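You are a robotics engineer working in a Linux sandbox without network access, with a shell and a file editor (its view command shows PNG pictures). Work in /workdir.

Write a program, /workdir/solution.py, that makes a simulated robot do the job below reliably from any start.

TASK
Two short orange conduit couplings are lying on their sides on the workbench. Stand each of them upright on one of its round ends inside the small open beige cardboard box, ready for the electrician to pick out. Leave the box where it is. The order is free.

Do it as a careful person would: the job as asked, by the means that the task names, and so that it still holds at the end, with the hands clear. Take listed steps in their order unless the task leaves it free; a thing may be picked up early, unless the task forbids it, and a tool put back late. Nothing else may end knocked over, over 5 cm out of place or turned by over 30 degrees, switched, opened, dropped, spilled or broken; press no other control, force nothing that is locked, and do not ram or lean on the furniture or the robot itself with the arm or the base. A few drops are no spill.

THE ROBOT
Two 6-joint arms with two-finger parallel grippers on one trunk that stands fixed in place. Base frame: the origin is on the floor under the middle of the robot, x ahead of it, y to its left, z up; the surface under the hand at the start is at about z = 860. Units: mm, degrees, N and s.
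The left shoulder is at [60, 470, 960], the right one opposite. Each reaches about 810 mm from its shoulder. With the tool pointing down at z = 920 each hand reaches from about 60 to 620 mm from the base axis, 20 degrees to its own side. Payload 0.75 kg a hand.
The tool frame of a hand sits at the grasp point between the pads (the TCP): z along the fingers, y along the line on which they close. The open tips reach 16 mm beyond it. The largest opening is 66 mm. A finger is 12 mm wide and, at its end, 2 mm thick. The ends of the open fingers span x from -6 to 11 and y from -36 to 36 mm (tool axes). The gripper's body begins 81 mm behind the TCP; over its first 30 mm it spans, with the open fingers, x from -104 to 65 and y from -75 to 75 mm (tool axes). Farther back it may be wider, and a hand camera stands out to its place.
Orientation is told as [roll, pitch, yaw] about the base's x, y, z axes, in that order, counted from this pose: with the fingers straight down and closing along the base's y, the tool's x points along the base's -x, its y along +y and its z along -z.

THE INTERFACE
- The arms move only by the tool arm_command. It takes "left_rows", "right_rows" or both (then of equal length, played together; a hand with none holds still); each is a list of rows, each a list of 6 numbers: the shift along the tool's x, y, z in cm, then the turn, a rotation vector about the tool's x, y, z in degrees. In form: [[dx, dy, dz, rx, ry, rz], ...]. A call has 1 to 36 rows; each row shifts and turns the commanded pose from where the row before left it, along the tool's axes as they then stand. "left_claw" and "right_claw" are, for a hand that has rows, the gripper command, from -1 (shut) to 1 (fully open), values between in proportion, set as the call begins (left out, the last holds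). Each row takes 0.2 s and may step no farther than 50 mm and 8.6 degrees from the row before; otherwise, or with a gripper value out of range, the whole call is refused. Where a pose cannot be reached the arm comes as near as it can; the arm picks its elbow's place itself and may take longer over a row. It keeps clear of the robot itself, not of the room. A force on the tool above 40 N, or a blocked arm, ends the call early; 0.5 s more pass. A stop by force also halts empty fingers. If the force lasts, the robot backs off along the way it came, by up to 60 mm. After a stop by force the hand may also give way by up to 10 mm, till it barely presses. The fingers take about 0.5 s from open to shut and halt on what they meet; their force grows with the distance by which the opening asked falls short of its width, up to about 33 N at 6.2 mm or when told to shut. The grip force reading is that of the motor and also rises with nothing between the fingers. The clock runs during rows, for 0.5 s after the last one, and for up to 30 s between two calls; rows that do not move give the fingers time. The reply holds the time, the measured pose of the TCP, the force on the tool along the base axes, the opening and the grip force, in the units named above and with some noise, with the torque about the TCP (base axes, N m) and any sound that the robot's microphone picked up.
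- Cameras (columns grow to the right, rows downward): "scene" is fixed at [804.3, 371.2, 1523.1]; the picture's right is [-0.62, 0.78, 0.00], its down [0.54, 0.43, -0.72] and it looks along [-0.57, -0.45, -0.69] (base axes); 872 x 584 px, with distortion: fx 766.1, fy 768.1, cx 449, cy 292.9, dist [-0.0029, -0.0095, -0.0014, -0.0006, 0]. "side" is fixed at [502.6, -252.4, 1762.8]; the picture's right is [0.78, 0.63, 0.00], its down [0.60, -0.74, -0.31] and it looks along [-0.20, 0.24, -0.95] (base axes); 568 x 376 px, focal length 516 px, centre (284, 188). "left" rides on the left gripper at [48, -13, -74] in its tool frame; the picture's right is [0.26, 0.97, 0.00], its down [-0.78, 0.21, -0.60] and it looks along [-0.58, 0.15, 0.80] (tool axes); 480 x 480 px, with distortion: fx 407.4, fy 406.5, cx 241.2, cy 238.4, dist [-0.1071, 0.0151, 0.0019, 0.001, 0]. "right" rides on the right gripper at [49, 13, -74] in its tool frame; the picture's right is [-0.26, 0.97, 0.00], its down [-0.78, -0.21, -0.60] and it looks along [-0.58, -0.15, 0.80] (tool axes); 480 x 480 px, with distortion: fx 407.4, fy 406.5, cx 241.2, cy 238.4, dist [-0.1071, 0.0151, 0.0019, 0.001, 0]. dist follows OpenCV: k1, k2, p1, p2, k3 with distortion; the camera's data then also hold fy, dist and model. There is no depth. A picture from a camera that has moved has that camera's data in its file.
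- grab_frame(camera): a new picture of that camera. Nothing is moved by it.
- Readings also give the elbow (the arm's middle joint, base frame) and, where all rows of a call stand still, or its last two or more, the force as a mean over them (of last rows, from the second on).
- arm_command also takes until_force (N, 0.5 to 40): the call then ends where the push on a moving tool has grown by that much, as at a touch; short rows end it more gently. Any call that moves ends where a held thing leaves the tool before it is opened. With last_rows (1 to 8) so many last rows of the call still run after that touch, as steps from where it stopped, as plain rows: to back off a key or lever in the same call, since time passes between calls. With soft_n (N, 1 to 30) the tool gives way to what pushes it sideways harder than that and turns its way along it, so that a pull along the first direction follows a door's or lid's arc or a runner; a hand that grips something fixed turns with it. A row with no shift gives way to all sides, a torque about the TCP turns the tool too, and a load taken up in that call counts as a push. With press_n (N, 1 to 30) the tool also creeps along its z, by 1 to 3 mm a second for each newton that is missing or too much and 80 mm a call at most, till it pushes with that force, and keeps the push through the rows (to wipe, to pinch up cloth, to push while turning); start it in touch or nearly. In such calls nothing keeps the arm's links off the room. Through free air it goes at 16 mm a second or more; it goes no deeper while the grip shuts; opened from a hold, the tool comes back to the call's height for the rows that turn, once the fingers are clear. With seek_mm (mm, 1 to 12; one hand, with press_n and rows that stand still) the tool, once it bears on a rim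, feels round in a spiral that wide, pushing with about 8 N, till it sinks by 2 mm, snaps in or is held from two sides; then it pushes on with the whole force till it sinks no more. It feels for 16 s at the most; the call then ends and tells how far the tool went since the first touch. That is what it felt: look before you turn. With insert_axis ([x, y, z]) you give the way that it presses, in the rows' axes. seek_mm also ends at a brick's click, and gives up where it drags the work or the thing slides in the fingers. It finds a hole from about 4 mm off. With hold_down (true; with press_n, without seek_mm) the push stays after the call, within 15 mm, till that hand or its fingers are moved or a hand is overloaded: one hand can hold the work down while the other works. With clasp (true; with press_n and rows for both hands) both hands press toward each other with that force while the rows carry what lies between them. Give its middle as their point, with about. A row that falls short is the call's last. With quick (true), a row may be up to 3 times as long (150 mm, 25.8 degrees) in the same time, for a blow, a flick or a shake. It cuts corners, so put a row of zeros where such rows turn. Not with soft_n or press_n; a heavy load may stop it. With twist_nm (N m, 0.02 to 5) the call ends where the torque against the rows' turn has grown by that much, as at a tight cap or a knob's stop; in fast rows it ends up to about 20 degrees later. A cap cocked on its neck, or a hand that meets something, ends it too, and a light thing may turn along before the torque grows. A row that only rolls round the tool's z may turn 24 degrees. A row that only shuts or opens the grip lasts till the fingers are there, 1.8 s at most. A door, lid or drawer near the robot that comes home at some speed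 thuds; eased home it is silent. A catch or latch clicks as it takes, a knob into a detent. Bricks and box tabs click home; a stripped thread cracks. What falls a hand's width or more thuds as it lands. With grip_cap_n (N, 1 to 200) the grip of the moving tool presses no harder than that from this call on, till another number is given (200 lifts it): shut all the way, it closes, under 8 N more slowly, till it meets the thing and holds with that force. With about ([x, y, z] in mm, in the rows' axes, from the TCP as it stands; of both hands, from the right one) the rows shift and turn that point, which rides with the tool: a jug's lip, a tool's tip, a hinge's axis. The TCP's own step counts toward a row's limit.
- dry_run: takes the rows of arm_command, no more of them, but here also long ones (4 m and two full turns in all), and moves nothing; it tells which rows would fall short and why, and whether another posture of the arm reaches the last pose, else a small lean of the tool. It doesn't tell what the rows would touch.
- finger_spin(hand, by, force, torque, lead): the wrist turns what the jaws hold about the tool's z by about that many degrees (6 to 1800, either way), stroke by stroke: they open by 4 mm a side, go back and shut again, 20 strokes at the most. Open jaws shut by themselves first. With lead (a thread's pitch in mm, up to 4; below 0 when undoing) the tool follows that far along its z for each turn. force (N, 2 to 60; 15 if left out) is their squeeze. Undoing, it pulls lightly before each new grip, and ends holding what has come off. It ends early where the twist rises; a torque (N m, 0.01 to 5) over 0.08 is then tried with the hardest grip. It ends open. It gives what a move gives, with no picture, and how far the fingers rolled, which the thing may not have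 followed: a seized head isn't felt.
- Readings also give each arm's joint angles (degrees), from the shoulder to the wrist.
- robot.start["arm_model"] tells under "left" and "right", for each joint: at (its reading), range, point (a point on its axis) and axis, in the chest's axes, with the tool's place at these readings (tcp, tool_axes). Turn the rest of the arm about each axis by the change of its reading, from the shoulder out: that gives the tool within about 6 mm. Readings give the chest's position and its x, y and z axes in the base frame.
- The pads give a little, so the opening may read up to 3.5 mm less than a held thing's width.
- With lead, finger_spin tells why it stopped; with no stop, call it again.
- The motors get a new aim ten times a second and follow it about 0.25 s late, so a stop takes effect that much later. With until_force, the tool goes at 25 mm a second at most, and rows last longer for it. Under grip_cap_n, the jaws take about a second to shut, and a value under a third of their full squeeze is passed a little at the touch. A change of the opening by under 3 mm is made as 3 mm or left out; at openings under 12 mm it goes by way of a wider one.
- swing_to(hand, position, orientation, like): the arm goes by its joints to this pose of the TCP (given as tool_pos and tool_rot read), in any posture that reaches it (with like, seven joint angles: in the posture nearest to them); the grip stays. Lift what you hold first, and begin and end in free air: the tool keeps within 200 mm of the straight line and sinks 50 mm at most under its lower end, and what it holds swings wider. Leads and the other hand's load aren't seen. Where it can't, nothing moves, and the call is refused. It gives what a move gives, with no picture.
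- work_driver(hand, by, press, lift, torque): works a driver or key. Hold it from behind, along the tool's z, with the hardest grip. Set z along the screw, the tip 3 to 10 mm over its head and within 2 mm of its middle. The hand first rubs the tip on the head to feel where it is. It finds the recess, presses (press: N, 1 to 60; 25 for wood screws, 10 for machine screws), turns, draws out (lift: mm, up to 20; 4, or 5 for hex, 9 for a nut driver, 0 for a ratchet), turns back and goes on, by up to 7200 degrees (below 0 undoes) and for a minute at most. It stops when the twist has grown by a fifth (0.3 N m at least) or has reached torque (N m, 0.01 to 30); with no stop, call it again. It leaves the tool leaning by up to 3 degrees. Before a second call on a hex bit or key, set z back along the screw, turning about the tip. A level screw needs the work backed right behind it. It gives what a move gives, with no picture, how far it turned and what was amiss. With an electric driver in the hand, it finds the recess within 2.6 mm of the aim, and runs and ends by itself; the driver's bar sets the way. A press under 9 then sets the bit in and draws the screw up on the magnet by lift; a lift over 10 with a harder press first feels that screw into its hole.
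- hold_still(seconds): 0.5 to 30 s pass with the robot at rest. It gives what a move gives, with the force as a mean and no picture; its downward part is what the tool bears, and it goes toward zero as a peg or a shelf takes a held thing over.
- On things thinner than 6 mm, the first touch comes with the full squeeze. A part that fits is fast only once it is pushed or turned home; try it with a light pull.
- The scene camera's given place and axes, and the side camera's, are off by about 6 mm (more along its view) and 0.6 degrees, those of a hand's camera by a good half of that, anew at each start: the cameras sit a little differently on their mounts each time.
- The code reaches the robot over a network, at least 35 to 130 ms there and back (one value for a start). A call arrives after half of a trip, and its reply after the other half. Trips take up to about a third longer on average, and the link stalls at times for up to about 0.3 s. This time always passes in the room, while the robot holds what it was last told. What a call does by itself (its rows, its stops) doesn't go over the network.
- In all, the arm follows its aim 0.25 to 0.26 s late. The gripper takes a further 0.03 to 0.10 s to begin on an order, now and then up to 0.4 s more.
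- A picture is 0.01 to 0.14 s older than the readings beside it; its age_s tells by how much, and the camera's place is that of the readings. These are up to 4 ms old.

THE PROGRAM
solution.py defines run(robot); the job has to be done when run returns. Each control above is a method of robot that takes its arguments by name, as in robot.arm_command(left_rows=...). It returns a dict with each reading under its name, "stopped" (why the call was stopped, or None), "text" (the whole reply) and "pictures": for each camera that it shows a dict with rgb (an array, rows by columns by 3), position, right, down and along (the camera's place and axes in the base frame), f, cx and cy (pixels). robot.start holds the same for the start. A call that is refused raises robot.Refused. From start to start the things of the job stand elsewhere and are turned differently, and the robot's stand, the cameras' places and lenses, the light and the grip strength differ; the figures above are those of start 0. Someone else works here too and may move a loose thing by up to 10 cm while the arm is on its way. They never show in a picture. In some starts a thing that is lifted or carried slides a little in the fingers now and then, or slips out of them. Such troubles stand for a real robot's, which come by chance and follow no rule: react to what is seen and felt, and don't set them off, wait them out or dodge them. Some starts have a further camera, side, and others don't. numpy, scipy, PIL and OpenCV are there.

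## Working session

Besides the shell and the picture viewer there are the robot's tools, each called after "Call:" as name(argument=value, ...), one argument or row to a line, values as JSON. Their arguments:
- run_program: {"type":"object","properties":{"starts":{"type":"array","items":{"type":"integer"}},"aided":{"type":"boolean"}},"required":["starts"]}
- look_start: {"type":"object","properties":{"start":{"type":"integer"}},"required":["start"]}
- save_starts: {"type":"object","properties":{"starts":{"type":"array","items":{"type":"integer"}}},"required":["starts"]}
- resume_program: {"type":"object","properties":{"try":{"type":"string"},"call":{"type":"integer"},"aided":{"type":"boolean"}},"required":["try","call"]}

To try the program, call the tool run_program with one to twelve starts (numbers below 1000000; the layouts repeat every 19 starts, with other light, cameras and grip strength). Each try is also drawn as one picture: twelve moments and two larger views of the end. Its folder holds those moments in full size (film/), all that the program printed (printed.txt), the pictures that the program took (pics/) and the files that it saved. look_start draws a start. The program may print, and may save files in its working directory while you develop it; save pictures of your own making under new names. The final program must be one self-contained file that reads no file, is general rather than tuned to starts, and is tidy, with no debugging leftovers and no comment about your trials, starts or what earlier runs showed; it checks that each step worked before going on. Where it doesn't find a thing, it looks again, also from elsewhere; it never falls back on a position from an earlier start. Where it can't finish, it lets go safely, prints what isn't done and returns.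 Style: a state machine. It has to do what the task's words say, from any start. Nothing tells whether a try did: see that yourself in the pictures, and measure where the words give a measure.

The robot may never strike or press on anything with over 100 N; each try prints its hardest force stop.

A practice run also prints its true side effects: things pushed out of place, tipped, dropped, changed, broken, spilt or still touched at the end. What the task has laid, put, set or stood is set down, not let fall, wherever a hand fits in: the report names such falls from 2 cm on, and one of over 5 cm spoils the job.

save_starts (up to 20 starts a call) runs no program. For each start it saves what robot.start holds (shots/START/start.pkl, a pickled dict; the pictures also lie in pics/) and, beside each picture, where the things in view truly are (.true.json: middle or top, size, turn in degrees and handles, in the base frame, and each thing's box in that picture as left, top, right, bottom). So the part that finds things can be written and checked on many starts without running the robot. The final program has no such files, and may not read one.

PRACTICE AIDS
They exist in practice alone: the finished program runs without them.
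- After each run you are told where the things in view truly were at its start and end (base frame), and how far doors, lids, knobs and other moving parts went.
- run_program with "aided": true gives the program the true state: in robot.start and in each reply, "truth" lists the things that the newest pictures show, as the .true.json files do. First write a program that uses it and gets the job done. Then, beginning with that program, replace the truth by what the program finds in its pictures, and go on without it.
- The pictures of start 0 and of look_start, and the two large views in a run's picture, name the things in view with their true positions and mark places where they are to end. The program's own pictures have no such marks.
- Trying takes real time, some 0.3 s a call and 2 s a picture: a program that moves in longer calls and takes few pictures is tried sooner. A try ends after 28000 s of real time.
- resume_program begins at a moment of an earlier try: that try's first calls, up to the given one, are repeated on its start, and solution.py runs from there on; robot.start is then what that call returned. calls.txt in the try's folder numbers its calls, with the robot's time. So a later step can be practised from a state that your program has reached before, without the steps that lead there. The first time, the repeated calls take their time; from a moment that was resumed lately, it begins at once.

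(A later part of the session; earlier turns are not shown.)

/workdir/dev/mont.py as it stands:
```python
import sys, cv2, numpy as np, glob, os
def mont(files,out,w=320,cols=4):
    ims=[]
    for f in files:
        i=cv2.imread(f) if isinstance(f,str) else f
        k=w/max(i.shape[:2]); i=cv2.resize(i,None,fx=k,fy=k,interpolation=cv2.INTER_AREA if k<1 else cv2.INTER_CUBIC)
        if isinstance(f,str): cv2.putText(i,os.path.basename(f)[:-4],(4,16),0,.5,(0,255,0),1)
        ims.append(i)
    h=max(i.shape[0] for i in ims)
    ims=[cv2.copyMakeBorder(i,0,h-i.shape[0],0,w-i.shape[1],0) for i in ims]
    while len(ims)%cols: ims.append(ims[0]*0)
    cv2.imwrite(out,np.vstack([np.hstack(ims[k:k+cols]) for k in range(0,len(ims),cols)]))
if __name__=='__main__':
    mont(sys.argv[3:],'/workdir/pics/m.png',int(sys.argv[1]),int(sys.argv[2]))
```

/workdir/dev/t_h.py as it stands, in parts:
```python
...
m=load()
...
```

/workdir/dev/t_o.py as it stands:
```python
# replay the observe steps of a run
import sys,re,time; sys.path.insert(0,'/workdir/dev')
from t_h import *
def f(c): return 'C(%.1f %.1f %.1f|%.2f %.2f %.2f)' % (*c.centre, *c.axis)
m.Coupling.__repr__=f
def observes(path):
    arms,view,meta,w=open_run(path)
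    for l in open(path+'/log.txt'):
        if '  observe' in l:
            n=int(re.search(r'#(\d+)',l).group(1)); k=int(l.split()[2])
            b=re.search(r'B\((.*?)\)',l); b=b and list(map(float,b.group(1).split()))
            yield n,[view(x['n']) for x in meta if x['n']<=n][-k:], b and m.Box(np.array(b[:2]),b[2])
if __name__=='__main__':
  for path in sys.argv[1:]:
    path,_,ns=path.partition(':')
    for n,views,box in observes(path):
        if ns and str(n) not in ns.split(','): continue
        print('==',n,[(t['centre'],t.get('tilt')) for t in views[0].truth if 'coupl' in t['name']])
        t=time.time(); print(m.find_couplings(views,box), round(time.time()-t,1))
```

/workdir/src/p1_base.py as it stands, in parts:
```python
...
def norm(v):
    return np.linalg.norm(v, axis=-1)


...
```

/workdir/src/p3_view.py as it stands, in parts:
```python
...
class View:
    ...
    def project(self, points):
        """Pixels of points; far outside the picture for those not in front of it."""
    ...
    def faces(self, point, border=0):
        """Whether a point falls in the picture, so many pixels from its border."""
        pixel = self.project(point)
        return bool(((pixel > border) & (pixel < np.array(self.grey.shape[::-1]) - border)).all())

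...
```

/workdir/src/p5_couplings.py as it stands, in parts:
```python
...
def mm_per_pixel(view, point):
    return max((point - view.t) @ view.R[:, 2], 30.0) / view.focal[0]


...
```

Call:
run_program(
  starts=[116,128,129,130,131,132,1003,1008,20015,31111],
  aided=true,
)

```text
start 116: the program ran to its end; ended at 318 s after 159 calls; force stops 0; side effects: none; picture: runs/011_start116/film.png
truly, at the start (base frame, mm): conduit coupling middle [602.0, -209.0, 873.0], turned 45.0 degrees; small open box middle [532.0, 61.0, 885.0], turned 164.0 degrees; conduit coupling middle [656.0, 166.0, 873.0], turned 51.0 degrees
truly, at the end (base frame, mm): conduit coupling middle [517.0, 64.0, 886.0], turned -49.0 degrees; small open box middle [533.0, 60.0, 885.0], turned 165.0 degrees; conduit coupling middle [545.0, 42.0, 886.0], turned 7.0 degrees
truly, parts that move: cordless drill direction switch turns from 0 (shut) to 40 (open) degrees: 0 at the start, 0 to 0 on the way, 0 at the end; cordless drill chuck turns from 0 (shut) to 360 (open) degrees: 0 at the start, 0 to 0 on the way, 0 at the end; impact driver direction switch turns from 0 (shut) to 40 (open) degrees: 0 at the start, 0 to 0 on the way, 0 at the end; cordless drill trigger slides from 0 (shut) to 7 (open) mm: -0 at the start, -0 to -0 on the way, -0 at the end; impact driver chuck turns from 0 (shut) to 360 (open) degrees: 0 at the start, 0 to 0 on the way, 0 at the end; nailer safety nose slides from 0 (shut) to 6 (open) mm: -0 at the start, -0 to -0 on the way, -0 at the end; glue stick slides from 0 (shut) to 50 (open) mm: 0 at the start, 0 to 0 on the way, 0 at the end
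Both couplings stand upright in the box.

start 128: the program ran to its end; ended at 290 s after 160 calls; force stops 0; side effects: none; picture: runs/011_start128/film.png
truly, at the start (base frame, mm): conduit coupling middle [383.0, -112.0, 873.0], turned -37.0 degrees; small open box middle [425.0, -18.0, 885.0], turned -168.0 degrees; conduit coupling middle [516.0, 157.0, 873.0], turned -153.0 degrees; battery charger middle [500.0, -340.0, 889.0], turned -180.0 degrees; cordless drill middle [627.0, -124.0, 891.0], turned 0.0 degrees; cordless drill direction switch middle [620.0, -25.0, 896.0], turned to 0.0 degrees (shut 0.0, open 40.0); battery pack middle [624.0, -235.0, 891.0], turned 0.0 degrees; cordless drill trigger middle [658.0, -120.0, 891.0], slid to -0.0 (shut 0.0, open 7.0)
truly, at the end (base frame, mm): conduit coupling middle [410.0, -23.0, 886.0], turned 47.0 degrees; small open box middle [425.0, -18.0, 885.0], turned -168.0 degrees; conduit coupling middle [447.0, -13.0, 886.0], turned -100.0 degrees; battery charger plug middle [425.0, -538.0, 1020.0], turned -180.0 degrees; battery charger cord middle [448.0, -492.0, 894.0]; battery charger middle [500.0, -340.0, 889.0], turned -180.0 degrees
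truly, parts that move: cordless drill direction switch turns from 0 (shut) to 40 (open) degrees: 0 at the start, 0 to 0 on the way, 0 at the end; cordless drill trigger slides from 0 (shut) to 7 (open) mm: -0 at the start, -0 to -0 on the way, -0 at the end; cordless drill chuck turns from 0 (shut) to 360 (open) degrees: 0 at the start, 0 to 0 on the way, 0 at the end; pack one charge check button slides from 0 (shut) to 4 (open) mm: -0 at the start, -0 to -0 on the way, -0 at the end; brad nailer trigger slides from 0 (shut) to 7 (open) mm: -0 at the start, -0 to -0 on the way, -0 at the end; nailer safety nose slides from 0 (shut) to 6 (open) mm: -0 at the start, -0 to -0 on the way, -0 at the end; pack three charge check button slides from 0 (shut) to 4 (open) mm: -0 at the start, -0 to -0 on the way, -0 at the end; impact driver direction switch turns from 0 (shut) to 40 (open) degrees: 0 at the start, 0 to 0 on the way, 0 at the end
Both couplings stand upright in the box.

start 129: the program ran to its end; ended at 248 s after 139 calls; force stops 0; side effects: none; picture: runs/011_start129/film.png
truly, at the start (base frame, mm): conduit coupling middle [423.0, -62.0, 873.0], turned -76.0 degrees; small open box middle [380.0, 158.0, 885.0], turned 108.0 degrees; conduit coupling middle [584.0, 182.0, 873.0], turned 133.0 degrees; cordless drill direction switch middle [570.0, -25.0, 896.0], turned to 0.0 degrees (shut 0.0, open 40.0); cordless drill middle [577.0, -124.0, 891.0], turned 0.0 degrees; cordless drill trigger middle [608.0, -120.0, 891.0], slid to -0.0 (shut 0.0, open 7.0); battery charger middle [450.0, -340.0, 889.0], turned -180.0 degrees; battery pack middle [574.0, -235.0, 891.0], turned 0.0 degrees; cordless drill chuck middle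 [665.0, -70.0, 891.0], turned to 0.0 degrees (shut 0.0, open 360.0)
truly, at the end (base frame, mm): conduit coupling middle [386.0, 144.0, 886.0], turned 88.0 degrees; small open box middle [380.0, 158.0, 885.0], turned 109.0 degrees; conduit coupling middle [393.0, 178.0, 886.0], turned 50.0 degrees; battery charger plug middle [375.0, -538.0, 1020.0], turned -180.0 degrees; battery charger cord middle [398.0, -492.0, 894.0]; battery charger middle [450.0, -340.0, 889.0], turned -180.0 degrees; battery pack middle [574.0, -235.0, 891.0], turned 0.0 degrees
truly, parts that move: cordless drill direction switch turns from 0 (shut) to 40 (open) degrees: 0 at the start, 0 to 0 on the way, 0 at the end; cordless drill trigger slides from 0 (shut) to 7 (open) mm: -0 at the start, -0 to -0 on the way, -0 at the end; cordless drill chuck turns from 0 (shut) to 360 (open) degrees: 0 at the start, 0 to 0 on the way, 0 at the end; impact driver direction switch turns from 0 (shut) to 40 (open) degrees: 0 at the start, 0 to 0 on the way, 0 at the end; pack one charge check button slides from 0 (shut) to 4 (open) mm: -0 at the start, -0 to -0 on the way, -0 at the end; brad nailer trigger slides from 0 (shut) to 7 (open) mm: -0 at the start, -0 to -0 on the way, -0 at the end; nailer safety nose slides from 0 (shut) to 6 (open) mm: -0 at the start, -0 to -0 on the way, -0 at the end; impact driver trigger slides from 0 (shut) to 7 (open) mm: -0 at the start, -0 to -0 on the way, -0 at the end
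Both couplings stand upright in the box.

start 130: the program ran to its end; ended at 277 s after 167 calls; force stops 0; side effects: none; picture: runs/011_start130/film.png
truly, at the start (base frame, mm): conduit coupling middle [329.0, -82.0, 873.0], turned -25.0 degrees; small open box middle [433.0, 87.0, 885.0], turned 130.0 degrees; conduit coupling middle [566.0, -19.0, 873.0], turned 164.0 degrees; cordless drill direction switch middle [520.0, -125.0, 896.0], turned to 0.0 degrees (shut 0.0, open 40.0); cordless drill middle [527.0, -224.0, 891.0], turned 0.0 degrees; cordless drill trigger middle [558.0, -220.0, 891.0], slid to -0.0 (shut 0.0, open 7.0); battery pack middle [524.0, -335.0, 891.0], turned 0.0 degrees; cordless drill chuck middle [615.0, -170.0, 891.0], turned to 0.0 degrees (shut 0.0, open 360.0); battery charger middle [400.0, -440.0, 889.0], turned -180.0 degrees; pack one charge check button middle [579.0, -336.0, 879.0], slid to -0.0 (shut 0.0, open 4.0)
truly, at the end (base frame, mm): conduit coupling middle [421.0, 103.0, 886.0], turned 42.0 degrees; small open box middle [433.0, 87.0, 885.0], turned 130.0 degrees; conduit coupling middle [444.0, 75.0, 886.0], turned 16.0 degrees; battery charger plug middle [325.0, -638.0, 1020.0], turned -180.0 degrees; battery charger middle [400.0, -440.0, 889.0], turned -180.0 degrees; battery charger cord middle [348.0, -592.0, 894.0]; battery pack middle [524.0, -335.0, 891.0], turned 0.0 degrees; cordless drill middle [527.0, -224.0, 891.0], turned 0.0 degrees; pack one charge check button middle [579.0, -336.0, 879.0], slid to -0.0 (shut 0.0, open 4.0); cordless drill trigger middle [558.0, -220.0, 891.0], slid to -0.0 (shut 0.0, open 7.0); cordless drill direction switch middle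 [520.0, -125.0, 896.0], turned to 0.0 degrees (shut 0.0, open 40.0); brad nailer middle [650.0, -469.0, 891.0], turned 0.0 degrees
truly, parts that move: cordless drill direction switch turns from 0 (shut) to 40 (open) degrees: 0 at the start, 0 to 0 on the way, 0 at the end; cordless drill trigger slides from 0 (shut) to 7 (open) mm: -0 at the start, -0 to -0 on the way, -0 at the end; cordless drill chuck turns from 0 (shut) to 360 (open) degrees: 0 at the start, 0 to 0 on the way, 0 at the end; pack one charge check button slides from 0 (shut) to 4 (open) mm: -0 at the start, -0 to -0 on the way, -0 at the end; brad nailer trigger slides from 0 (shut) to 7 (open) mm: -0 at the start, -0 to -0 on the way, -0 at the end; impact driver direction switch turns from 0 (shut) to 40 (open) degrees: 0 at the start, 0 to 0 on the way, 0 at the end; nailer safety nose slides from 0 (shut) to 6 (open) mm: -0 at the start, -0 to -0 on the way, -0 at the end; impact driver trigger slides from 0 (shut) to 7 (open) mm: -0 at the start, -0 to -0 on the way, -0 at the end
Both couplings stand upright in the box.

start 131: the program ran to its end; ended at 343 s after 185 calls; force stops 0; side effects: none; picture: runs/011_start131/film.png
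truly, at the start (base frame, mm): conduit coupling middle [338.0, -79.0, 873.0], turned -96.0 degrees; small open box middle [446.0, 110.0, 885.0], turned 69.0 degrees; conduit coupling middle [710.0, 203.0, 873.0], turned 142.0 degrees; cordless drill direction switch middle [570.0, -25.0, 896.0], turned to 0.0 degrees (shut 0.0, open 40.0); cordless drill middle [577.0, -124.0, 891.0], turned 0.0 degrees; battery charger middle [450.0, -340.0, 889.0], turned -180.0 degrees; cordless drill trigger middle [608.0, -120.0, 891.0], slid to -0.0 (shut 0.0, open 7.0); battery pack middle [574.0, -235.0, 891.0], turned 0.0 degrees; cordless drill chuck middle [665.0, -70.0, 891.0], turned to 0.0 degrees (shut 0.0, open 360.0); pack one charge check button middle [629.0, -236.0, 879.0], slid to -0.0 (shut 0.0, open 4.0)
truly, at the end (base frame, mm): conduit coupling middle [441.0, 96.0, 886.0], turned 56.0 degrees; small open box middle [446.0, 110.0, 885.0], turned 69.0 degrees; conduit coupling middle [454.0, 130.0, 886.0], turned 63.0 degrees; battery charger plug middle [375.0, -538.0, 1020.0], turned -180.0 degrees; battery charger cord middle [398.0, -492.0, 894.0]; battery charger middle [450.0, -340.0, 889.0], turned -180.0 degrees; battery pack middle [574.0, -235.0, 891.0], turned 0.0 degrees
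truly, parts that move: cordless drill direction switch turns from 0 (shut) to 40 (open) degrees: 0 at the start, 0 to 0 on the way, 0 at the end; cordless drill trigger slides from 0 (shut) to 7 (open) mm: -0 at the start, -0 to -0 on the way, -0 at the end; cordless drill chuck turns from 0 (shut) to 360 (open) degrees: 0 at the start, 0 to 0 on the way, 0 at the end; pack one charge check button slides from 0 (shut) to 4 (open) mm: -0 at the start, -0 to -0 on the way, -0 at the end; impact driver direction switch turns from 0 (shut) to 40 (open) degrees: 0 at the start, 0 to 0 on the way, 0 at the end; brad nailer trigger slides from 0 (shut) to 7 (open) mm: -0 at the start, -0 to -0 on the way, -0 at the end; nailer safety nose slides from 0 (shut) to 6 (open) mm: -0 at the start, -0 to -0 on the way, -0 at the end; glue stick slides from 0 (shut) to 50 (open) mm: 0 at the start, 0 to 0 on the way, 0 at the end
Both couplings stand upright in the box.

start 132: the program ran to its end; ended at 254 s after 134 calls; force stops 0; side effects: none; picture: runs/011_start132/film.png
truly, at the start (base frame, mm): conduit coupling middle [388.0, -39.0, 873.0], turned 138.0 degrees; small open box middle [500.0, 34.0, 885.0], turned 177.0 degrees; conduit coupling middle [640.0, 89.0, 873.0], turned -38.0 degrees; cordless drill direction switch middle [620.0, -125.0, 896.0], turned to 0.0 degrees (shut 0.0, open 40.0); cordless drill middle [627.0, -224.0, 891.0], turned 0.0 degrees
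truly, at the end (base frame, mm): conduit coupling middle [515.0, 46.0, 886.0], turned 7.0 degrees; small open box middle [500.0, 33.0, 885.0], turned 176.0 degrees; conduit coupling middle [484.0, 34.0, 886.0], turned 136.0 degrees; battery charger middle [500.0, -440.0, 889.0], turned -180.0 degrees; battery charger cord middle [448.0, -592.0, 894.0]; battery pack middle [624.0, -335.0, 891.0], turned 0.0 degrees
truly, parts that move: cordless drill direction switch turns from 0 (shut) to 40 (open) degrees: 0 at the start, 0 to 0 on the way, 0 at the end; cordless drill chuck turns from 0 (shut) to 360 (open) degrees: 0 at the start, 0 to 0 on the way, 0 at the end; cordless drill trigger slides from 0 (shut) to 7 (open) mm: -0 at the start, -0 to -0 on the way, -0 at the end; pack one charge check button slides from 0 (shut) to 4 (open) mm: -0 at the start, -0 to -0 on the way, -0 at the end; brad nailer trigger slides from 0 (shut) to 7 (open) mm: -0 at the start, -0 to -0 on the way, -0 at the end; nailer safety nose slides from 0 (shut) to 6 (open) mm: -0 at the start, -0 to -0 on the way, -0 at the end; impact driver direction switch turns from 0 (shut) to 40 (open) degrees: 0 at the start, 0 to 0 on the way, 0 at the end; impact driver trigger slides from 0 (shut) to 7 (open) mm: -0 at the start, -0 to -0 on the way, -0 at the end
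Both couplings stand upright in the box.

start 1003: the program ran to its end; ended at 228 s after 132 calls; force stops 0; side effects: none; picture: runs/011_start1003/film.png
truly, at the start (base frame, mm): conduit coupling middle [423.0, -62.0, 873.0], turned -76.0 degrees; small open box middle [380.0, 158.0, 885.0], turned 108.0 degrees; conduit coupling middle [584.0, 182.0, 873.0], turned 133.0 degrees; cordless drill direction switch middle [570.0, -25.0, 896.0], turned to 0.0 degrees (shut 0.0, open 40.0); cordless drill middle [577.0, -124.0, 891.0], turned 0.0 degrees; cordless drill trigger middle [608.0, -120.0, 891.0], slid to -0.0 (shut 0.0, open 7.0); battery charger middle [450.0, -340.0, 889.0], turned -180.0 degrees; battery pack middle [574.0, -235.0, 891.0], turned 0.0 degrees; cordless drill chuck middle [665.0, -70.0, 891.0], turned to 0.0 degrees (shut 0.0, open 360.0)
truly, at the end (base frame, mm): conduit coupling middle [388.0, 143.0, 886.0], turned 127.0 degrees; small open box middle [380.0, 158.0, 885.0], turned 109.0 degrees; conduit coupling middle [391.0, 177.0, 886.0], turned 52.0 degrees; battery charger plug middle [375.0, -538.0, 1020.0], turned -180.0 degrees; battery charger cord middle [398.0, -492.0, 894.0]; battery charger middle [450.0, -340.0, 889.0], turned -180.0 degrees; battery pack middle [574.0, -235.0, 891.0], turned 0.0 degrees
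truly, parts that move: cordless drill direction switch turns from 0 (shut) to 40 (open) degrees: 0 at the start, 0 to 0 on the way, 0 at the end; cordless drill trigger slides from 0 (shut) to 7 (open) mm: -0 at the start, -0 to -0 on the way, -0 at the end; cordless drill chuck turns from 0 (shut) to 360 (open) degrees: 0 at the start, 0 to 0 on the way, 0 at the end; impact driver direction switch turns from 0 (shut) to 40 (open) degrees: 0 at the start, 0 to 0 on the way, 0 at the end; pack one charge check button slides from 0 (shut) to 4 (open) mm: -0 at the start, -0 to -0 on the way, -0 at the end; brad nailer trigger slides from 0 (shut) to 7 (open) mm: -0 at the start, -0 to -0 on the way, -0 at the end; nailer safety nose slides from 0 (shut) to 6 (open) mm: -0 at the start, -0 to -0 on the way, -0 at the end
Both couplings stand upright in the box.

start 1008: the program ran to its end; ended at 266 s after 146 calls; force stops 0; side effects: none; picture: runs/011_start1008/film.png
truly, at the start (base frame, mm): conduit coupling middle [470.0, -98.0, 873.0], turned 105.0 degrees; small open box middle [436.0, 14.0, 885.0], turned 60.0 degrees; conduit coupling middle [628.0, 116.0, 873.0], turned 150.0 degrees; battery charger middle [500.0, -340.0, 889.0], turned -180.0 degrees; cordless drill middle [627.0, -124.0, 891.0], turned 0.0 degrees; cordless drill direction switch middle [620.0, -25.0, 896.0], turned to 0.0 degrees (shut 0.0, open 40.0); battery pack middle [624.0, -235.0, 891.0], turned 0.0 degrees; cordless drill trigger middle [658.0, -120.0, 891.0], slid to -0.0 (shut 0.0, open 7.0)
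truly, at the end (base frame, mm): conduit coupling middle [454.0, 12.0, 886.0], turned -158.0 degrees; small open box middle [436.0, 14.0, 885.0], turned 60.0 degrees; conduit coupling middle [420.0, 13.0, 886.0], turned -74.0 degrees; battery charger plug middle [425.0, -538.0, 1020.0], turned -180.0 degrees; battery charger cord middle [448.0, -492.0, 894.0]; battery charger middle [500.0, -340.0, 889.0], turned -180.0 degrees
truly, parts that move: cordless drill direction switch turns from 0 (shut) to 40 (open) degrees: 0 at the start, 0 to 0 on the way, 0 at the end; cordless drill trigger slides from 0 (shut) to 7 (open) mm: -0 at the start, -0 to -0 on the way, -0 at the end; cordless drill chuck turns from 0 (shut) to 360 (open) degrees: 0 at the start, 0 to 0 on the way, 0 at the end; impact driver direction switch turns from 0 (shut) to 40 (open) degrees: 0 at the start, 0 to 0 on the way, 0 at the end; brad nailer trigger slides from 0 (shut) to 7 (open) mm: -0 at the start, -0 to -0 on the way, -0 at the end; nailer safety nose slides from 0 (shut) to 6 (open) mm: -0 at the start, -0 to -0 on the way, -0 at the end; impact driver trigger slides from 0 (shut) to 7 (open) mm: -0 at the start, -0 to -0 on the way, -0 at the end; impact driver chuck turns from 0 (shut) to 360 (open) degrees: 0 at the start, 0 to 0 on the way, 0 at the end
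Both couplings stand upright in the box.

start 20015: the program ran to its end; ended at 365 s after 212 calls; force stops 0; side effects: none; picture: runs/011_start20015/film.png
truly, at the start (base frame, mm): conduit coupling middle [404.0, -325.0, 873.0], turned -4.0 degrees; small open box middle [329.0, -160.0, 885.0], turned 130.0 degrees; conduit coupling middle [553.0, -47.0, 873.0], turned 57.0 degrees; battery charger middle [400.0, -440.0, 889.0], turned -180.0 degrees; battery pack middle [524.0, -335.0, 891.0], turned 0.0 degrees; cordless drill middle [527.0, -224.0, 891.0], turned 0.0 degrees; cordless drill trigger middle [558.0, -220.0, 891.0], slid to -0.0 (shut 0.0, open 7.0); cordless drill direction switch middle [520.0, -125.0, 896.0], turned to 0.0 degrees (shut 0.0, open 40.0); battery charger plug middle [325.0, -638.0, 1020.0], turned -180.0 degrees; pack one charge check button middle [579.0, -336.0, 879.0], slid to -0.0 (shut 0.0, open 4.0); battery charger cord middle [348.0, -592.0, 894.0]; cordless drill chuck middle [615.0, -170.0, 891.0], turned to 0.0 degrees (shut 0.0, open 360.0); brad nailer middle [650.0, -469.0, 891.0], turned 0.0 degrees; brad nailer trigger middle [658.0, -450.0, 891.0], slid to -0.0 (shut 0.0, open 7.0)
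truly, at the end (base frame, mm): conduit coupling middle [351.0, -162.0, 886.0], turned -110.0 degrees; small open box middle [330.0, -160.0, 885.0], turned 130.0 degrees; conduit coupling middle [321.0, -149.0, 886.0], turned -26.0 degrees; battery charger plug middle [325.0, -638.0, 1020.0], turned -180.0 degrees; battery charger middle [400.0, -440.0, 889.0], turned -180.0 degrees; battery charger cord middle [348.0, -592.0, 894.0]; battery pack middle [524.0, -335.0, 891.0], turned 0.0 degrees; cordless drill middle [527.0, -224.0, 891.0], turned 0.0 degrees; pack one charge check button middle [579.0, -336.0, 879.0], slid to -0.0 (shut 0.0, open 4.0); cordless drill trigger middle [558.0, -220.0, 891.0], slid to -0.0 (shut 0.0, open 7.0); cordless drill direction switch middle [520.0, -125.0, 896.0], turned to 0.0 degrees (shut 0.0, open 40.0)
truly, parts that move: cordless drill trigger slides from 0 (shut) to 7 (open) mm: -0 at the start, -0 to -0 on the way, -0 at the end; cordless drill direction switch turns from 0 (shut) to 40 (open) degrees: 0 at the start, 0 to 0 on the way, 0 at the end; pack one charge check button slides from 0 (shut) to 4 (open) mm: -0 at the start, -0 to -0 on the way, -0 at the end; cordless drill chuck turns from 0 (shut) to 360 (open) degrees: 0 at the start, 0 to 0 on the way, 0 at the end; brad nailer trigger slides from 0 (shut) to 7 (open) mm: -0 at the start, -0 to -0 on the way, -0 at the end; impact driver direction switch turns from 0 (shut) to 40 (open) degrees: 0 at the start, 0 to 0 on the way, 0 at the end; nailer safety nose slides from 0 (shut) to 6 (open) mm: -0 at the start, -0 to -0 on the way, -0 at the end; impact driver trigger slides from 0 (shut) to 7 (open) mm: -0 at the start, -0 to -0 on the way, -0 at the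 end
Both couplings stand upright in the box.

start 31111: the program ran to its end; ended at 344 s after 203 calls; force stops 0; side effects: none; picture: runs/011_start31111/film.png
truly, at the start (base frame, mm): conduit coupling middle [404.0, -325.0, 873.0], turned -4.0 degrees; small open box middle [329.0, -160.0, 885.0], turned 130.0 degrees; conduit coupling middle [553.0, -47.0, 873.0], turned 57.0 degrees; battery charger middle [400.0, -440.0, 889.0], turned -180.0 degrees; battery charger plug middle [325.0, -638.0, 1020.0], turned -180.0 degrees; battery pack middle [524.0, -335.0, 891.0], turned 0.0 degrees; battery charger cord middle [348.0, -592.0, 894.0]; cordless drill middle [527.0, -224.0, 891.0], turned 0.0 degrees; cordless drill trigger middle [558.0, -220.0, 891.0], slid to -0.0 (shut 0.0, open 7.0); cordless drill direction switch middle [520.0, -125.0, 896.0], turned to 0.0 degrees (shut 0.0, open 40.0); pack one charge check button middle [579.0, -336.0, 879.0], slid to -0.0 (shut 0.0, open 4.0)
truly, at the end (base frame, mm): conduit coupling middle [347.0, -161.0, 886.0], turned -83.0 degrees; small open box middle [329.0, -160.0, 885.0], turned 130.0 degrees; conduit coupling middle [314.0, -152.0, 886.0], turned 140.0 degrees; battery charger plug middle [325.0, -638.0, 1020.0], turned -180.0 degrees; battery charger middle [400.0, -440.0, 889.0], turned -180.0 degrees; battery charger cord middle [348.0, -592.0, 894.0]; battery pack middle [524.0, -335.0, 891.0], turned 0.0 degrees; cordless drill middle [527.0, -224.0, 891.0], turned 0.0 degrees; pack one charge check button middle [579.0, -336.0, 879.0], slid to -0.0 (shut 0.0, open 4.0); cordless drill trigger middle [558.0, -220.0, 891.0], slid to -0.0 (shut 0.0, open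 7.0); cordless drill direction switch middle [520.0, -125.0, 896.0], turned to 0.0 degrees (shut 0.0, open 40.0)
truly, parts that move: cordless drill trigger slides from 0 (shut) to 7 (open) mm: -0 at the start, -0 to -0 on the way, -0 at the end; cordless drill direction switch turns from 0 (shut) to 40 (open) degrees: 0 at the start, 0 to 0 on the way, 0 at the end; pack one charge check button slides from 0 (shut) to 4 (open) mm: -0 at the start, -0 to -0 on the way, -0 at the end; cordless drill chuck turns from 0 (shut) to 360 (open) degrees: 0 at the start, 0 to 0 on the way, 0 at the end; impact driver direction switch turns from 0 (shut) to 40 (open) degrees: 0 at the start, 0 to 0 on the way, 0 at the end; brad nailer trigger slides from 0 (shut) to 7 (open) mm: -0 at the start, -0 to -0 on the way, -0 at the end; nailer safety nose slides from 0 (shut) to 6 (open) mm: -0 at the start, -0 to -0 on the way, -0 at the end; glue stick slides from 0 (shut) to 50 (open) mm: 0 at the start, 0 to 0 on the way, 0 at the end
Both couplings stand upright in the box.
```

```bash
cd /workdir && cat > dev/sb.sh <<'E'
for d in runs/$1_start*; do echo "== $d: $(grep -c '  pick' $d/log.txt) picks"; grep "SETBACK\|STOP\|REFUSED\|SOUND\|blocked\|CRASH\|doubt" $d/log.txt | cut -c1-130; done
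E
bash dev/sb.sh 011; cat runs/011_*/forces.txt | python3 -c "
import sys,numpy as np
a=np.array([[float(x) for x in l.split()[2:]] for l in sys.stdin]); f=np.linalg.norm(a[:,6:9],axis=1)
for lo in range(36,130,6):
    k=(a[:,2]>=lo)&(a[:,2]<lo+6)
    if k.any(): print(lo,k.sum(),np.percentile(f[k],[50,90,100]).round(1))
"; grep -h "free.*True" runs/011_*/log.txt | wc -l;  grep -h "  held" runs/011_*/log.txt | wc -l;  grep -A1 "free.*True" runs/011_*/log.txt | grep held | cut -c9-260
```

```text
== runs/011_start1003: 3 picks
== runs/011_start1008: 4 picks
== runs/011_start116: 4 picks
== runs/011_start128: 5 picks
[93#41] SETBACK things were moved
== runs/011_start129: 3 picks
== runs/011_start130: 4 picks
[116#54] SETBACK a coupling slid in the fingers
== runs/011_start131: 5 picks
== runs/011_start132: 3 picks
[144#69] SETBACK no safe way to a coupling was found
== runs/011_start20015: 7 picks
[107#50] SETBACK things were moved
[267#150] SETBACK things were moved
[284#160]   doubt False
== runs/011_start31111: 5 picks
42 17 [23.2 34.2 35.3]
48 116 [16.8 29.  35.3]
54 172 [12.3 26.7 31.6]
60 173 [10.  25.2 28.9]
66 127 [11.6 22.8 27.6]
72 99 [12.5 21.4 24.7]
78 75 [10.1 20.3 24.5]
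84 72 [13.4 19.7 22.2]
90 72 [ 8.7 18.5 20.1]
96 22 [15.9 17.2 18.4]
102 15 [15.  17.  18.1]
108 1 [13.5 13.5 13.5]
114 78 [11.6 13.6 15.3]
120 9 [ 8.5 13.1 14.6]
126 19 [ 6.9 13.3 15.3]
2
82
_start130/log.txt-[110#51]   held 25.6 C(-6.9 -0.0 15.6|0.72 0.00 -0.69) C(-5.1 -0.0 16.8|0.63 0.00 -0.77) C(568.3 -17.9 914.2|-0.96 0.27 0.12) c[329, -82, 873] y-25.0 t0 s[433, 87, 885] y130.0 t0 c[566, -20, 915] y165.0 t0
_start130/log.txt-[116#53]   held 25.6 C(-5.1 -0.0 16.8|0.63 0.00 -0.77) C(-6.8 0.0 15.7|0.73 -0.00 -0.68) C(450.0 90.9 944.0|0.12 0.07 0.99) c[329, -82, 873] y-25.0 t0 s[433, 87, 885] y130.0 t0 c[449, 89, 945] y29.0 t83
```

```bash
cd /workdir && for x in "128 moved" "20015 moved" "132 no.safe"; do set -- $x; echo "== $1"; grep -B5 -A1 "SETBACK.*$2" runs/011_start$1/log.txt | sed 's/00000[0-9]*//g; s/99999[0-9]*//g' | cut -c1-200; done; grep "  pick\|  place" runs/011_start20015/log.txt runs/011_start132/log.txt runs/011_start128/log.txt -h | cut -c1-150; python3 dev/mont.py 560 3 runs/011_start132/map.png runs/011_start20015/map.png runs/011_start31111/map.png
```

```text
== 128
[75#37]   pick left 31 stand[510. 150.] tilt 31 op 46 cl [28 39 98 99] c 1.7 q [36. 24. 92.  0. 34. -4.]
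[75#37] STATE reach c[383, -112, 873] y-37.0 t0 s[425, -18, 885] y-168.0 t0 c[516, 157, 873] y-153.0 t0
[93#41]     box (B(426.1 -21.0 12.3) 0.72)
[93#41]     gone? [[0.0, 0.0], [1.0, 0.0]]
[93#41]     gone? [[0.52, 0.23], [0.54, 0.18]]
[93#41] SETBACK things were moved
[93#41] STATE locate c[383, -112, 873] y-37.0 t0 s[425, -18, 885] y-168.0 t0 c[516, 157, 873] y-153.0 t0
== 20015
[94#47] STATE choose c[404, -325, 873] y-4.0 t0 s[329, -160, 885] y130.0 t0 c[553, -47, 873] y57.0 t0
[94#47]   pick right 31 stand[551. -42.] tilt 31 op 46 cl [28 34 99 99] c 1.6 q [42. 45. 56. -4. 48. -1.]
[94#47] STATE reach c[404, -325, 873] y-4.0 t0 s[329, -160, 885] y130.0 t0 c[553, -47, 873] y57.0 t0
[107#50]     box (B(327.9 -158.2 130.6) 0.7)
[107#50]     gone? [[0.47, 0.17], [1.0, 0.0]]
[107#50] SETBACK things were moved
[107#50] STATE locate c[404, -325, 873] y-4.0 t0 s[329, -160, 885] y130.0 t0 c[553, -47, 873] y57.0 t0
--
[259#147]   observe 3 B(328.7 -158.2 129.9) C(349.6 -160.5 886.5|0.00 0.00 1.00) C(372.3 -45.6 873.0|0.48 0.88 0.00) 2
[259#147] STATE choose c[351, -162, 887] y-118.0 t90 s[330, -160, 885] y130.0 t0 c[375, -48, 873] y-119.0 t60
[259#147]   pick left -41 lie[372. -46.] tilt 49 op 46 cl [ 4 19 77 99] c 2.5 q [ 44.  47.  65.  52.  64. -93.]
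[259#147] STATE reach c[351, -162, 887] y-118.0 t90 s[330, -160, 885] y130.0 t0 c[375, -48, 873] y-119.0 t60
[267#150]     box (B(329.2 -158.1 129.8) 0.24) (B(687.8 -98.5 1.5) 0.18)
[267#150] SETBACK things were moved
[267#150] STATE locate c[351, -162, 887] y-118.0 t90 s[330, -160, 885] y130.0 t0 c[375, -48, 873] y-119.0 t60
== 132
[144#69]   fit C(640.8 89.8 873.0|-0.80 0.59 0.00) 0.31 C(640.8 89.7 873.2|-0.81 0.59 0.02) 0.28
[144#69]     mouth C(516.9 46.5 886.5|0.00 0.00 1.00) 0.0 [93 96 97]
[144#69]   fit C(517.1 47.5 886.5|0.00 0.00 1.00) 0.78 C(516.7 46.6 890.3|-0.00 -0.01 1.00) 0.43
[144#69]   observe 3 B(502.1 33.5 176.9) C(640.8 89.8 873.0|-0.80 0.59 0.00) C(516.9 46.5 886.5|0.00 0.00 1.00) 2
[144#69] STATE choose c[515, 47, 887] y10.0 t90 s[501, 34, 885] y177.0 t0 c[640, 89, 873] y-38.0 t0
[144#69] SETBACK no safe way to a coupling was found
[144#69] STATE map_bench c[515, 47, 887] y10.0 t90 s[501, 34, 885] y177.0 t0 c[640, 89, 873] y-38.0 t0
[94#47]   pick right 31 stand[551. -42.] tilt 31 op 46 cl [28 34 99 99] c 1.6 q [42. 45. 56. -4. 48. -1.]
[117#57]   pick right END lie[ 402. -324.] tilt 10 op 65 cl [ 5  8 71 99] c 4.2 q [ 28.  15. 107. -12.  64. 124.]
[136#69]   place right END lie[408. -80.] tilt 10 op 65 cl [ 4 25 28 78] c 2.9 q [ 48.  32.  78.  -1.  59. -16.]
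[160#87]   pick right 46 lie[407. -81.] tilt 44 op 46 cl [ 4 13 10 99] c 2.7 q [ 67.  41.  74. -48.  76. -71.]
[184#99]   place right 46 box[-15. -15.] tilt 46 op 34 cl [29 48  0 99] c 1.5 q [ 61.   5. 129. -79.  28. 102.]
[215#121]   pick left END lie[551. -45.] tilt 50 op 65 cl [ 4 18 99 99] c 3.8 q [ 51.  52.  55. -31.  26.  43.]
[242#134]   place left END lie[372. -44.] tilt 20 op 65 cl [ 4 73 23 51] c 2.8 q [  63.   44.   60.  -13.   59. -139.]
[259#147]   pick left -41 lie[372. -46.] tilt 49 op 46 cl [ 4 19 77 99] c 2.5 q [ 44.  47.  65.  52.  64. -93.]
[277#157]   pick left -41 lie[373. -46.] tilt 49 op 46 cl [ 4 19 78 99] c 2.5 q [ 44.  47.  63.  52.  65. -94.]
[296#169]   place left -41 stand[372. -44.] tilt 41 op 46 cl [27 44 46 84] c 1.3 q [ 56.  30.  87.  22.  23. 152.]
[317#184]   pick right 0 stand[371. -43.] tilt 0 op 46 cl [30 99 31 67] c 1.1 q [  55.   39.   61.   -3.   80. -118.]
[346#198]   place right 0 box[15.  0.] tilt 0 op 38 cl [33 99  3  8] c 0.2 q [ 52.  17.  98.  -3.  66. -81.]
[90#40]   pick right 46 lie[390. -39.] tilt 44 op 46 cl [ 4 13 27 99] c 3.1 q [35. 50. 57. 45. 88. 69.]
[118#52]   place right 46 box[-15. -15.] tilt 46 op 32 cl [29 49  1 91] c 1.8 q [ 43.  48.  56.  30.  38. -41.]
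[155#75]   pick left -46 lie[641.  90.] tilt 44 op 46 cl [ 4 28 20 28] c 3.2 q [33. 46. 64.  4. 26. -9.]
[188#90]   place left -46 stand[576. 100.] tilt 46 op 46 cl [26 29 13 31] c 2.2 q [ 32.  36.  81.  38.  25. 127.]
[208#106]   pick left 31 stand[575. 100.] tilt 31 op 46 cl [28 73 12 29] c 1.7 q [ 36.  40.  64.   3.  44. -11.]
[228#118]   place left 31 box[15.  0.] tilt 31 op 32 cl [29 57  0 10] c 1.3 q [ 55.  41.  62. -30.  58.  62.]
[75#37]   pick left 31 stand[510. 150.] tilt 31 op 46 cl [28 39 98 99] c 1.7 q [36. 24. 92.  0. 34. -4.]
[104#48]   pick right 56 lie[ 384. -115.] tilt 34 op 46 cl [ 4 19  9 99] c 3.0 q [ 62.  34.  82. -34.  75. -68.]
[129#61]   place right 56 stand[ 444. -128.] tilt 56 op 46 cl [20 16 56 99] c 1.9 q [  22.   43.   73.   57.   84. -118.]
[154#77]   pick right 12 stand[ 445. -129.] tilt 12 op 46 cl [29 27 34 99] c 1.6 q [42. 27. 81. -1. 60.  9.]
[172#87]   place right 12 box[-15.   0.] tilt 12 op 36 cl [32 91  2 99] c 0.8 q [54. 40. 58. -7. 73. 43.]
[192#102]   pick left 56 lie[518. 154.] tilt 34 op 46 cl [ 4 15 38 75] c 3.4 q [ 48.  38.  75. -40.  63. -89.]
[215#114]   place left 56 stand[528.  -8.] tilt 56 op 46 cl [20 22 21 66] c 2.4 q [ 34.  51.  59.  59.  50. -86.]
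[237#130]   pick right 31 stand[528.  -7.] tilt 31 op 46 cl [28 28 11 40] c 1.9 q [45. 46. 53. -1. 51.  3.]
[265#144]   place right 31 box[22.  0.] tilt 31 op 32 cl [27 71  0  4] c 1.6 q [ 56.  37.  69. -26.  54.  56.]
```

View /workdir/pics/m.png

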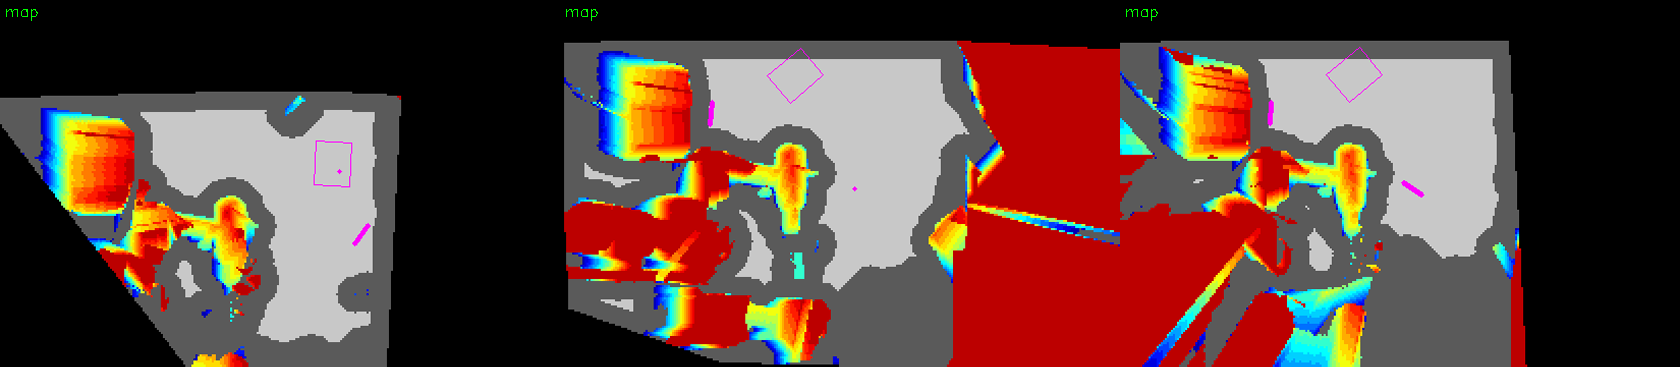

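```bash
cd /workdir && for s in 128 20015; do grep -m1 -B8 "observe" runs/011_start$s/log.txt | cut -c1-200; done; python3 - <<'E'
import sys; sys.path.insert(0,'/workdir/dev')
from t_o import *
ims=[]
for path,P in (('runs/011_start128',[516,155,873.]),('runs/011_start20015',[552,-45,873.])):
    n,views,box=next(observes(path)); P=np.array(P)
    for v in views:
        if not v.faces(P): continue
        c=v.project(P).astype(int); r=int(50/m.mm_per_pixel(v,P))
        M=np.array([[1,0,r-c[0]],[0,1,r-c[1]]],float)*(200/r)
        im=cv2.warpAffine(v.rgb[...,::-1].copy(),M,(400,400),flags=cv2.INTER_CUBIC)
        o=cv2.warpAffine(v.orange.astype(np.uint8)*255,M,(400,400))>127
        cs,_=cv2.findContours(o.astype(np.uint8),cv2.RETR_LIST,cv2.CHAIN_APPROX_NONE); cv2.drawContours(im,cs,-1,(255,255,0),1)
        ims.append(im); print(v.file,(P-v.t)/m.norm(P-v.t)*100,m.norm(P-v.t))
mont(ims,'/workdir/pics/m.png',300,4)
E
```

```text
[62#30] STATE locate c[383, -112, 873] y-37.0 t0 s[425, -18, 885] y-168.0 t0 c[516, 157, 873] y-153.0 t0
[75#37]     box (B(426.3 -21.2 12.2) 0.74)
[75#37]     seen [100   0 100  38] [0 0 0 0]
[75#37]     seen [91 96  0  0] [3 0 0 0]
[75#37]     mouth C(387.9 -115.5 882.5|0.00 0.00 1.00) 2.0 [  3   0 -16  23]
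[75#37]   fit C(384.1 -114.5 873.0|-0.80 0.60 0.00) 0.16 C(384.2 -114.5 873.4|-0.80 0.60 -0.00) 0.15
[75#37]     mouth C(503.7 164.9 882.5|0.00 0.00 1.00) -2.0 [ 5 14  0  0]
[75#37]   fit C(509.9 150.2 882.5|0.00 0.00 1.00) 1.76 C(512.7 151.8 881.5|0.17 0.20 0.97) 1.06
[75#37]   observe 4 B(426.3 -21.2 12.2) C(384.1 -114.5 873.0|-0.80 0.60 0.00) C(509.9 150.2 882.5|0.00 0.00 1.00) 2
[62#30] STATE locate c[404, -325, 873] y-4.0 t0 s[329, -160, 885] y130.0 t0 c[553, -47, 873] y57.0 t0
[76#37]     box (B(328.3 -157.8 130.1) 0.71)
[76#37]     seen [100 100   0   0] [0 0 0 0]
[76#37]     seen [ 99   0 100   0] [0 0 0 0]
[76#37]     mouth C(543.0 -32.9 882.5|0.00 0.00 1.00) -2.0 [13 17  0  0]
[76#37]   fit C(551.4 -41.6 882.5|0.00 0.00 1.00) 1.62 C(551.3 -42.6 881.9|0.00 0.07 1.00) 1.57
[76#37]     mouth C(405.3 -316.6 882.5|0.00 0.00 1.00) 2.0 [12  0  5  0]
[76#37]   fit C(402.3 -322.9 873.0|1.00 -0.08 0.00) 0.35 C(402.5 -323.0 874.5|1.00 -0.08 0.01) 0.25
[76#37]   observe 4 B(328.3 -157.8 130.1) C(551.4 -41.6 882.5|0.00 0.00 1.00) C(402.3 -322.9 873.0|1.00 -0.08 0.00) 2
runs/011_start128/pics/041_scene.png [-31.5 -32.2 -89.3] 1134.386453887522
runs/011_start128/pics/043_right.png [ 44.9  18.9 -87.3] 235.277433148406
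runs/011_start20015/pics/040_scene.png [-25.  -48.7 -83.7] 1013.9154652939872
runs/011_start20015/pics/042_right.png [ 15.3  16.4 -97.5] 198.42579843268248
```

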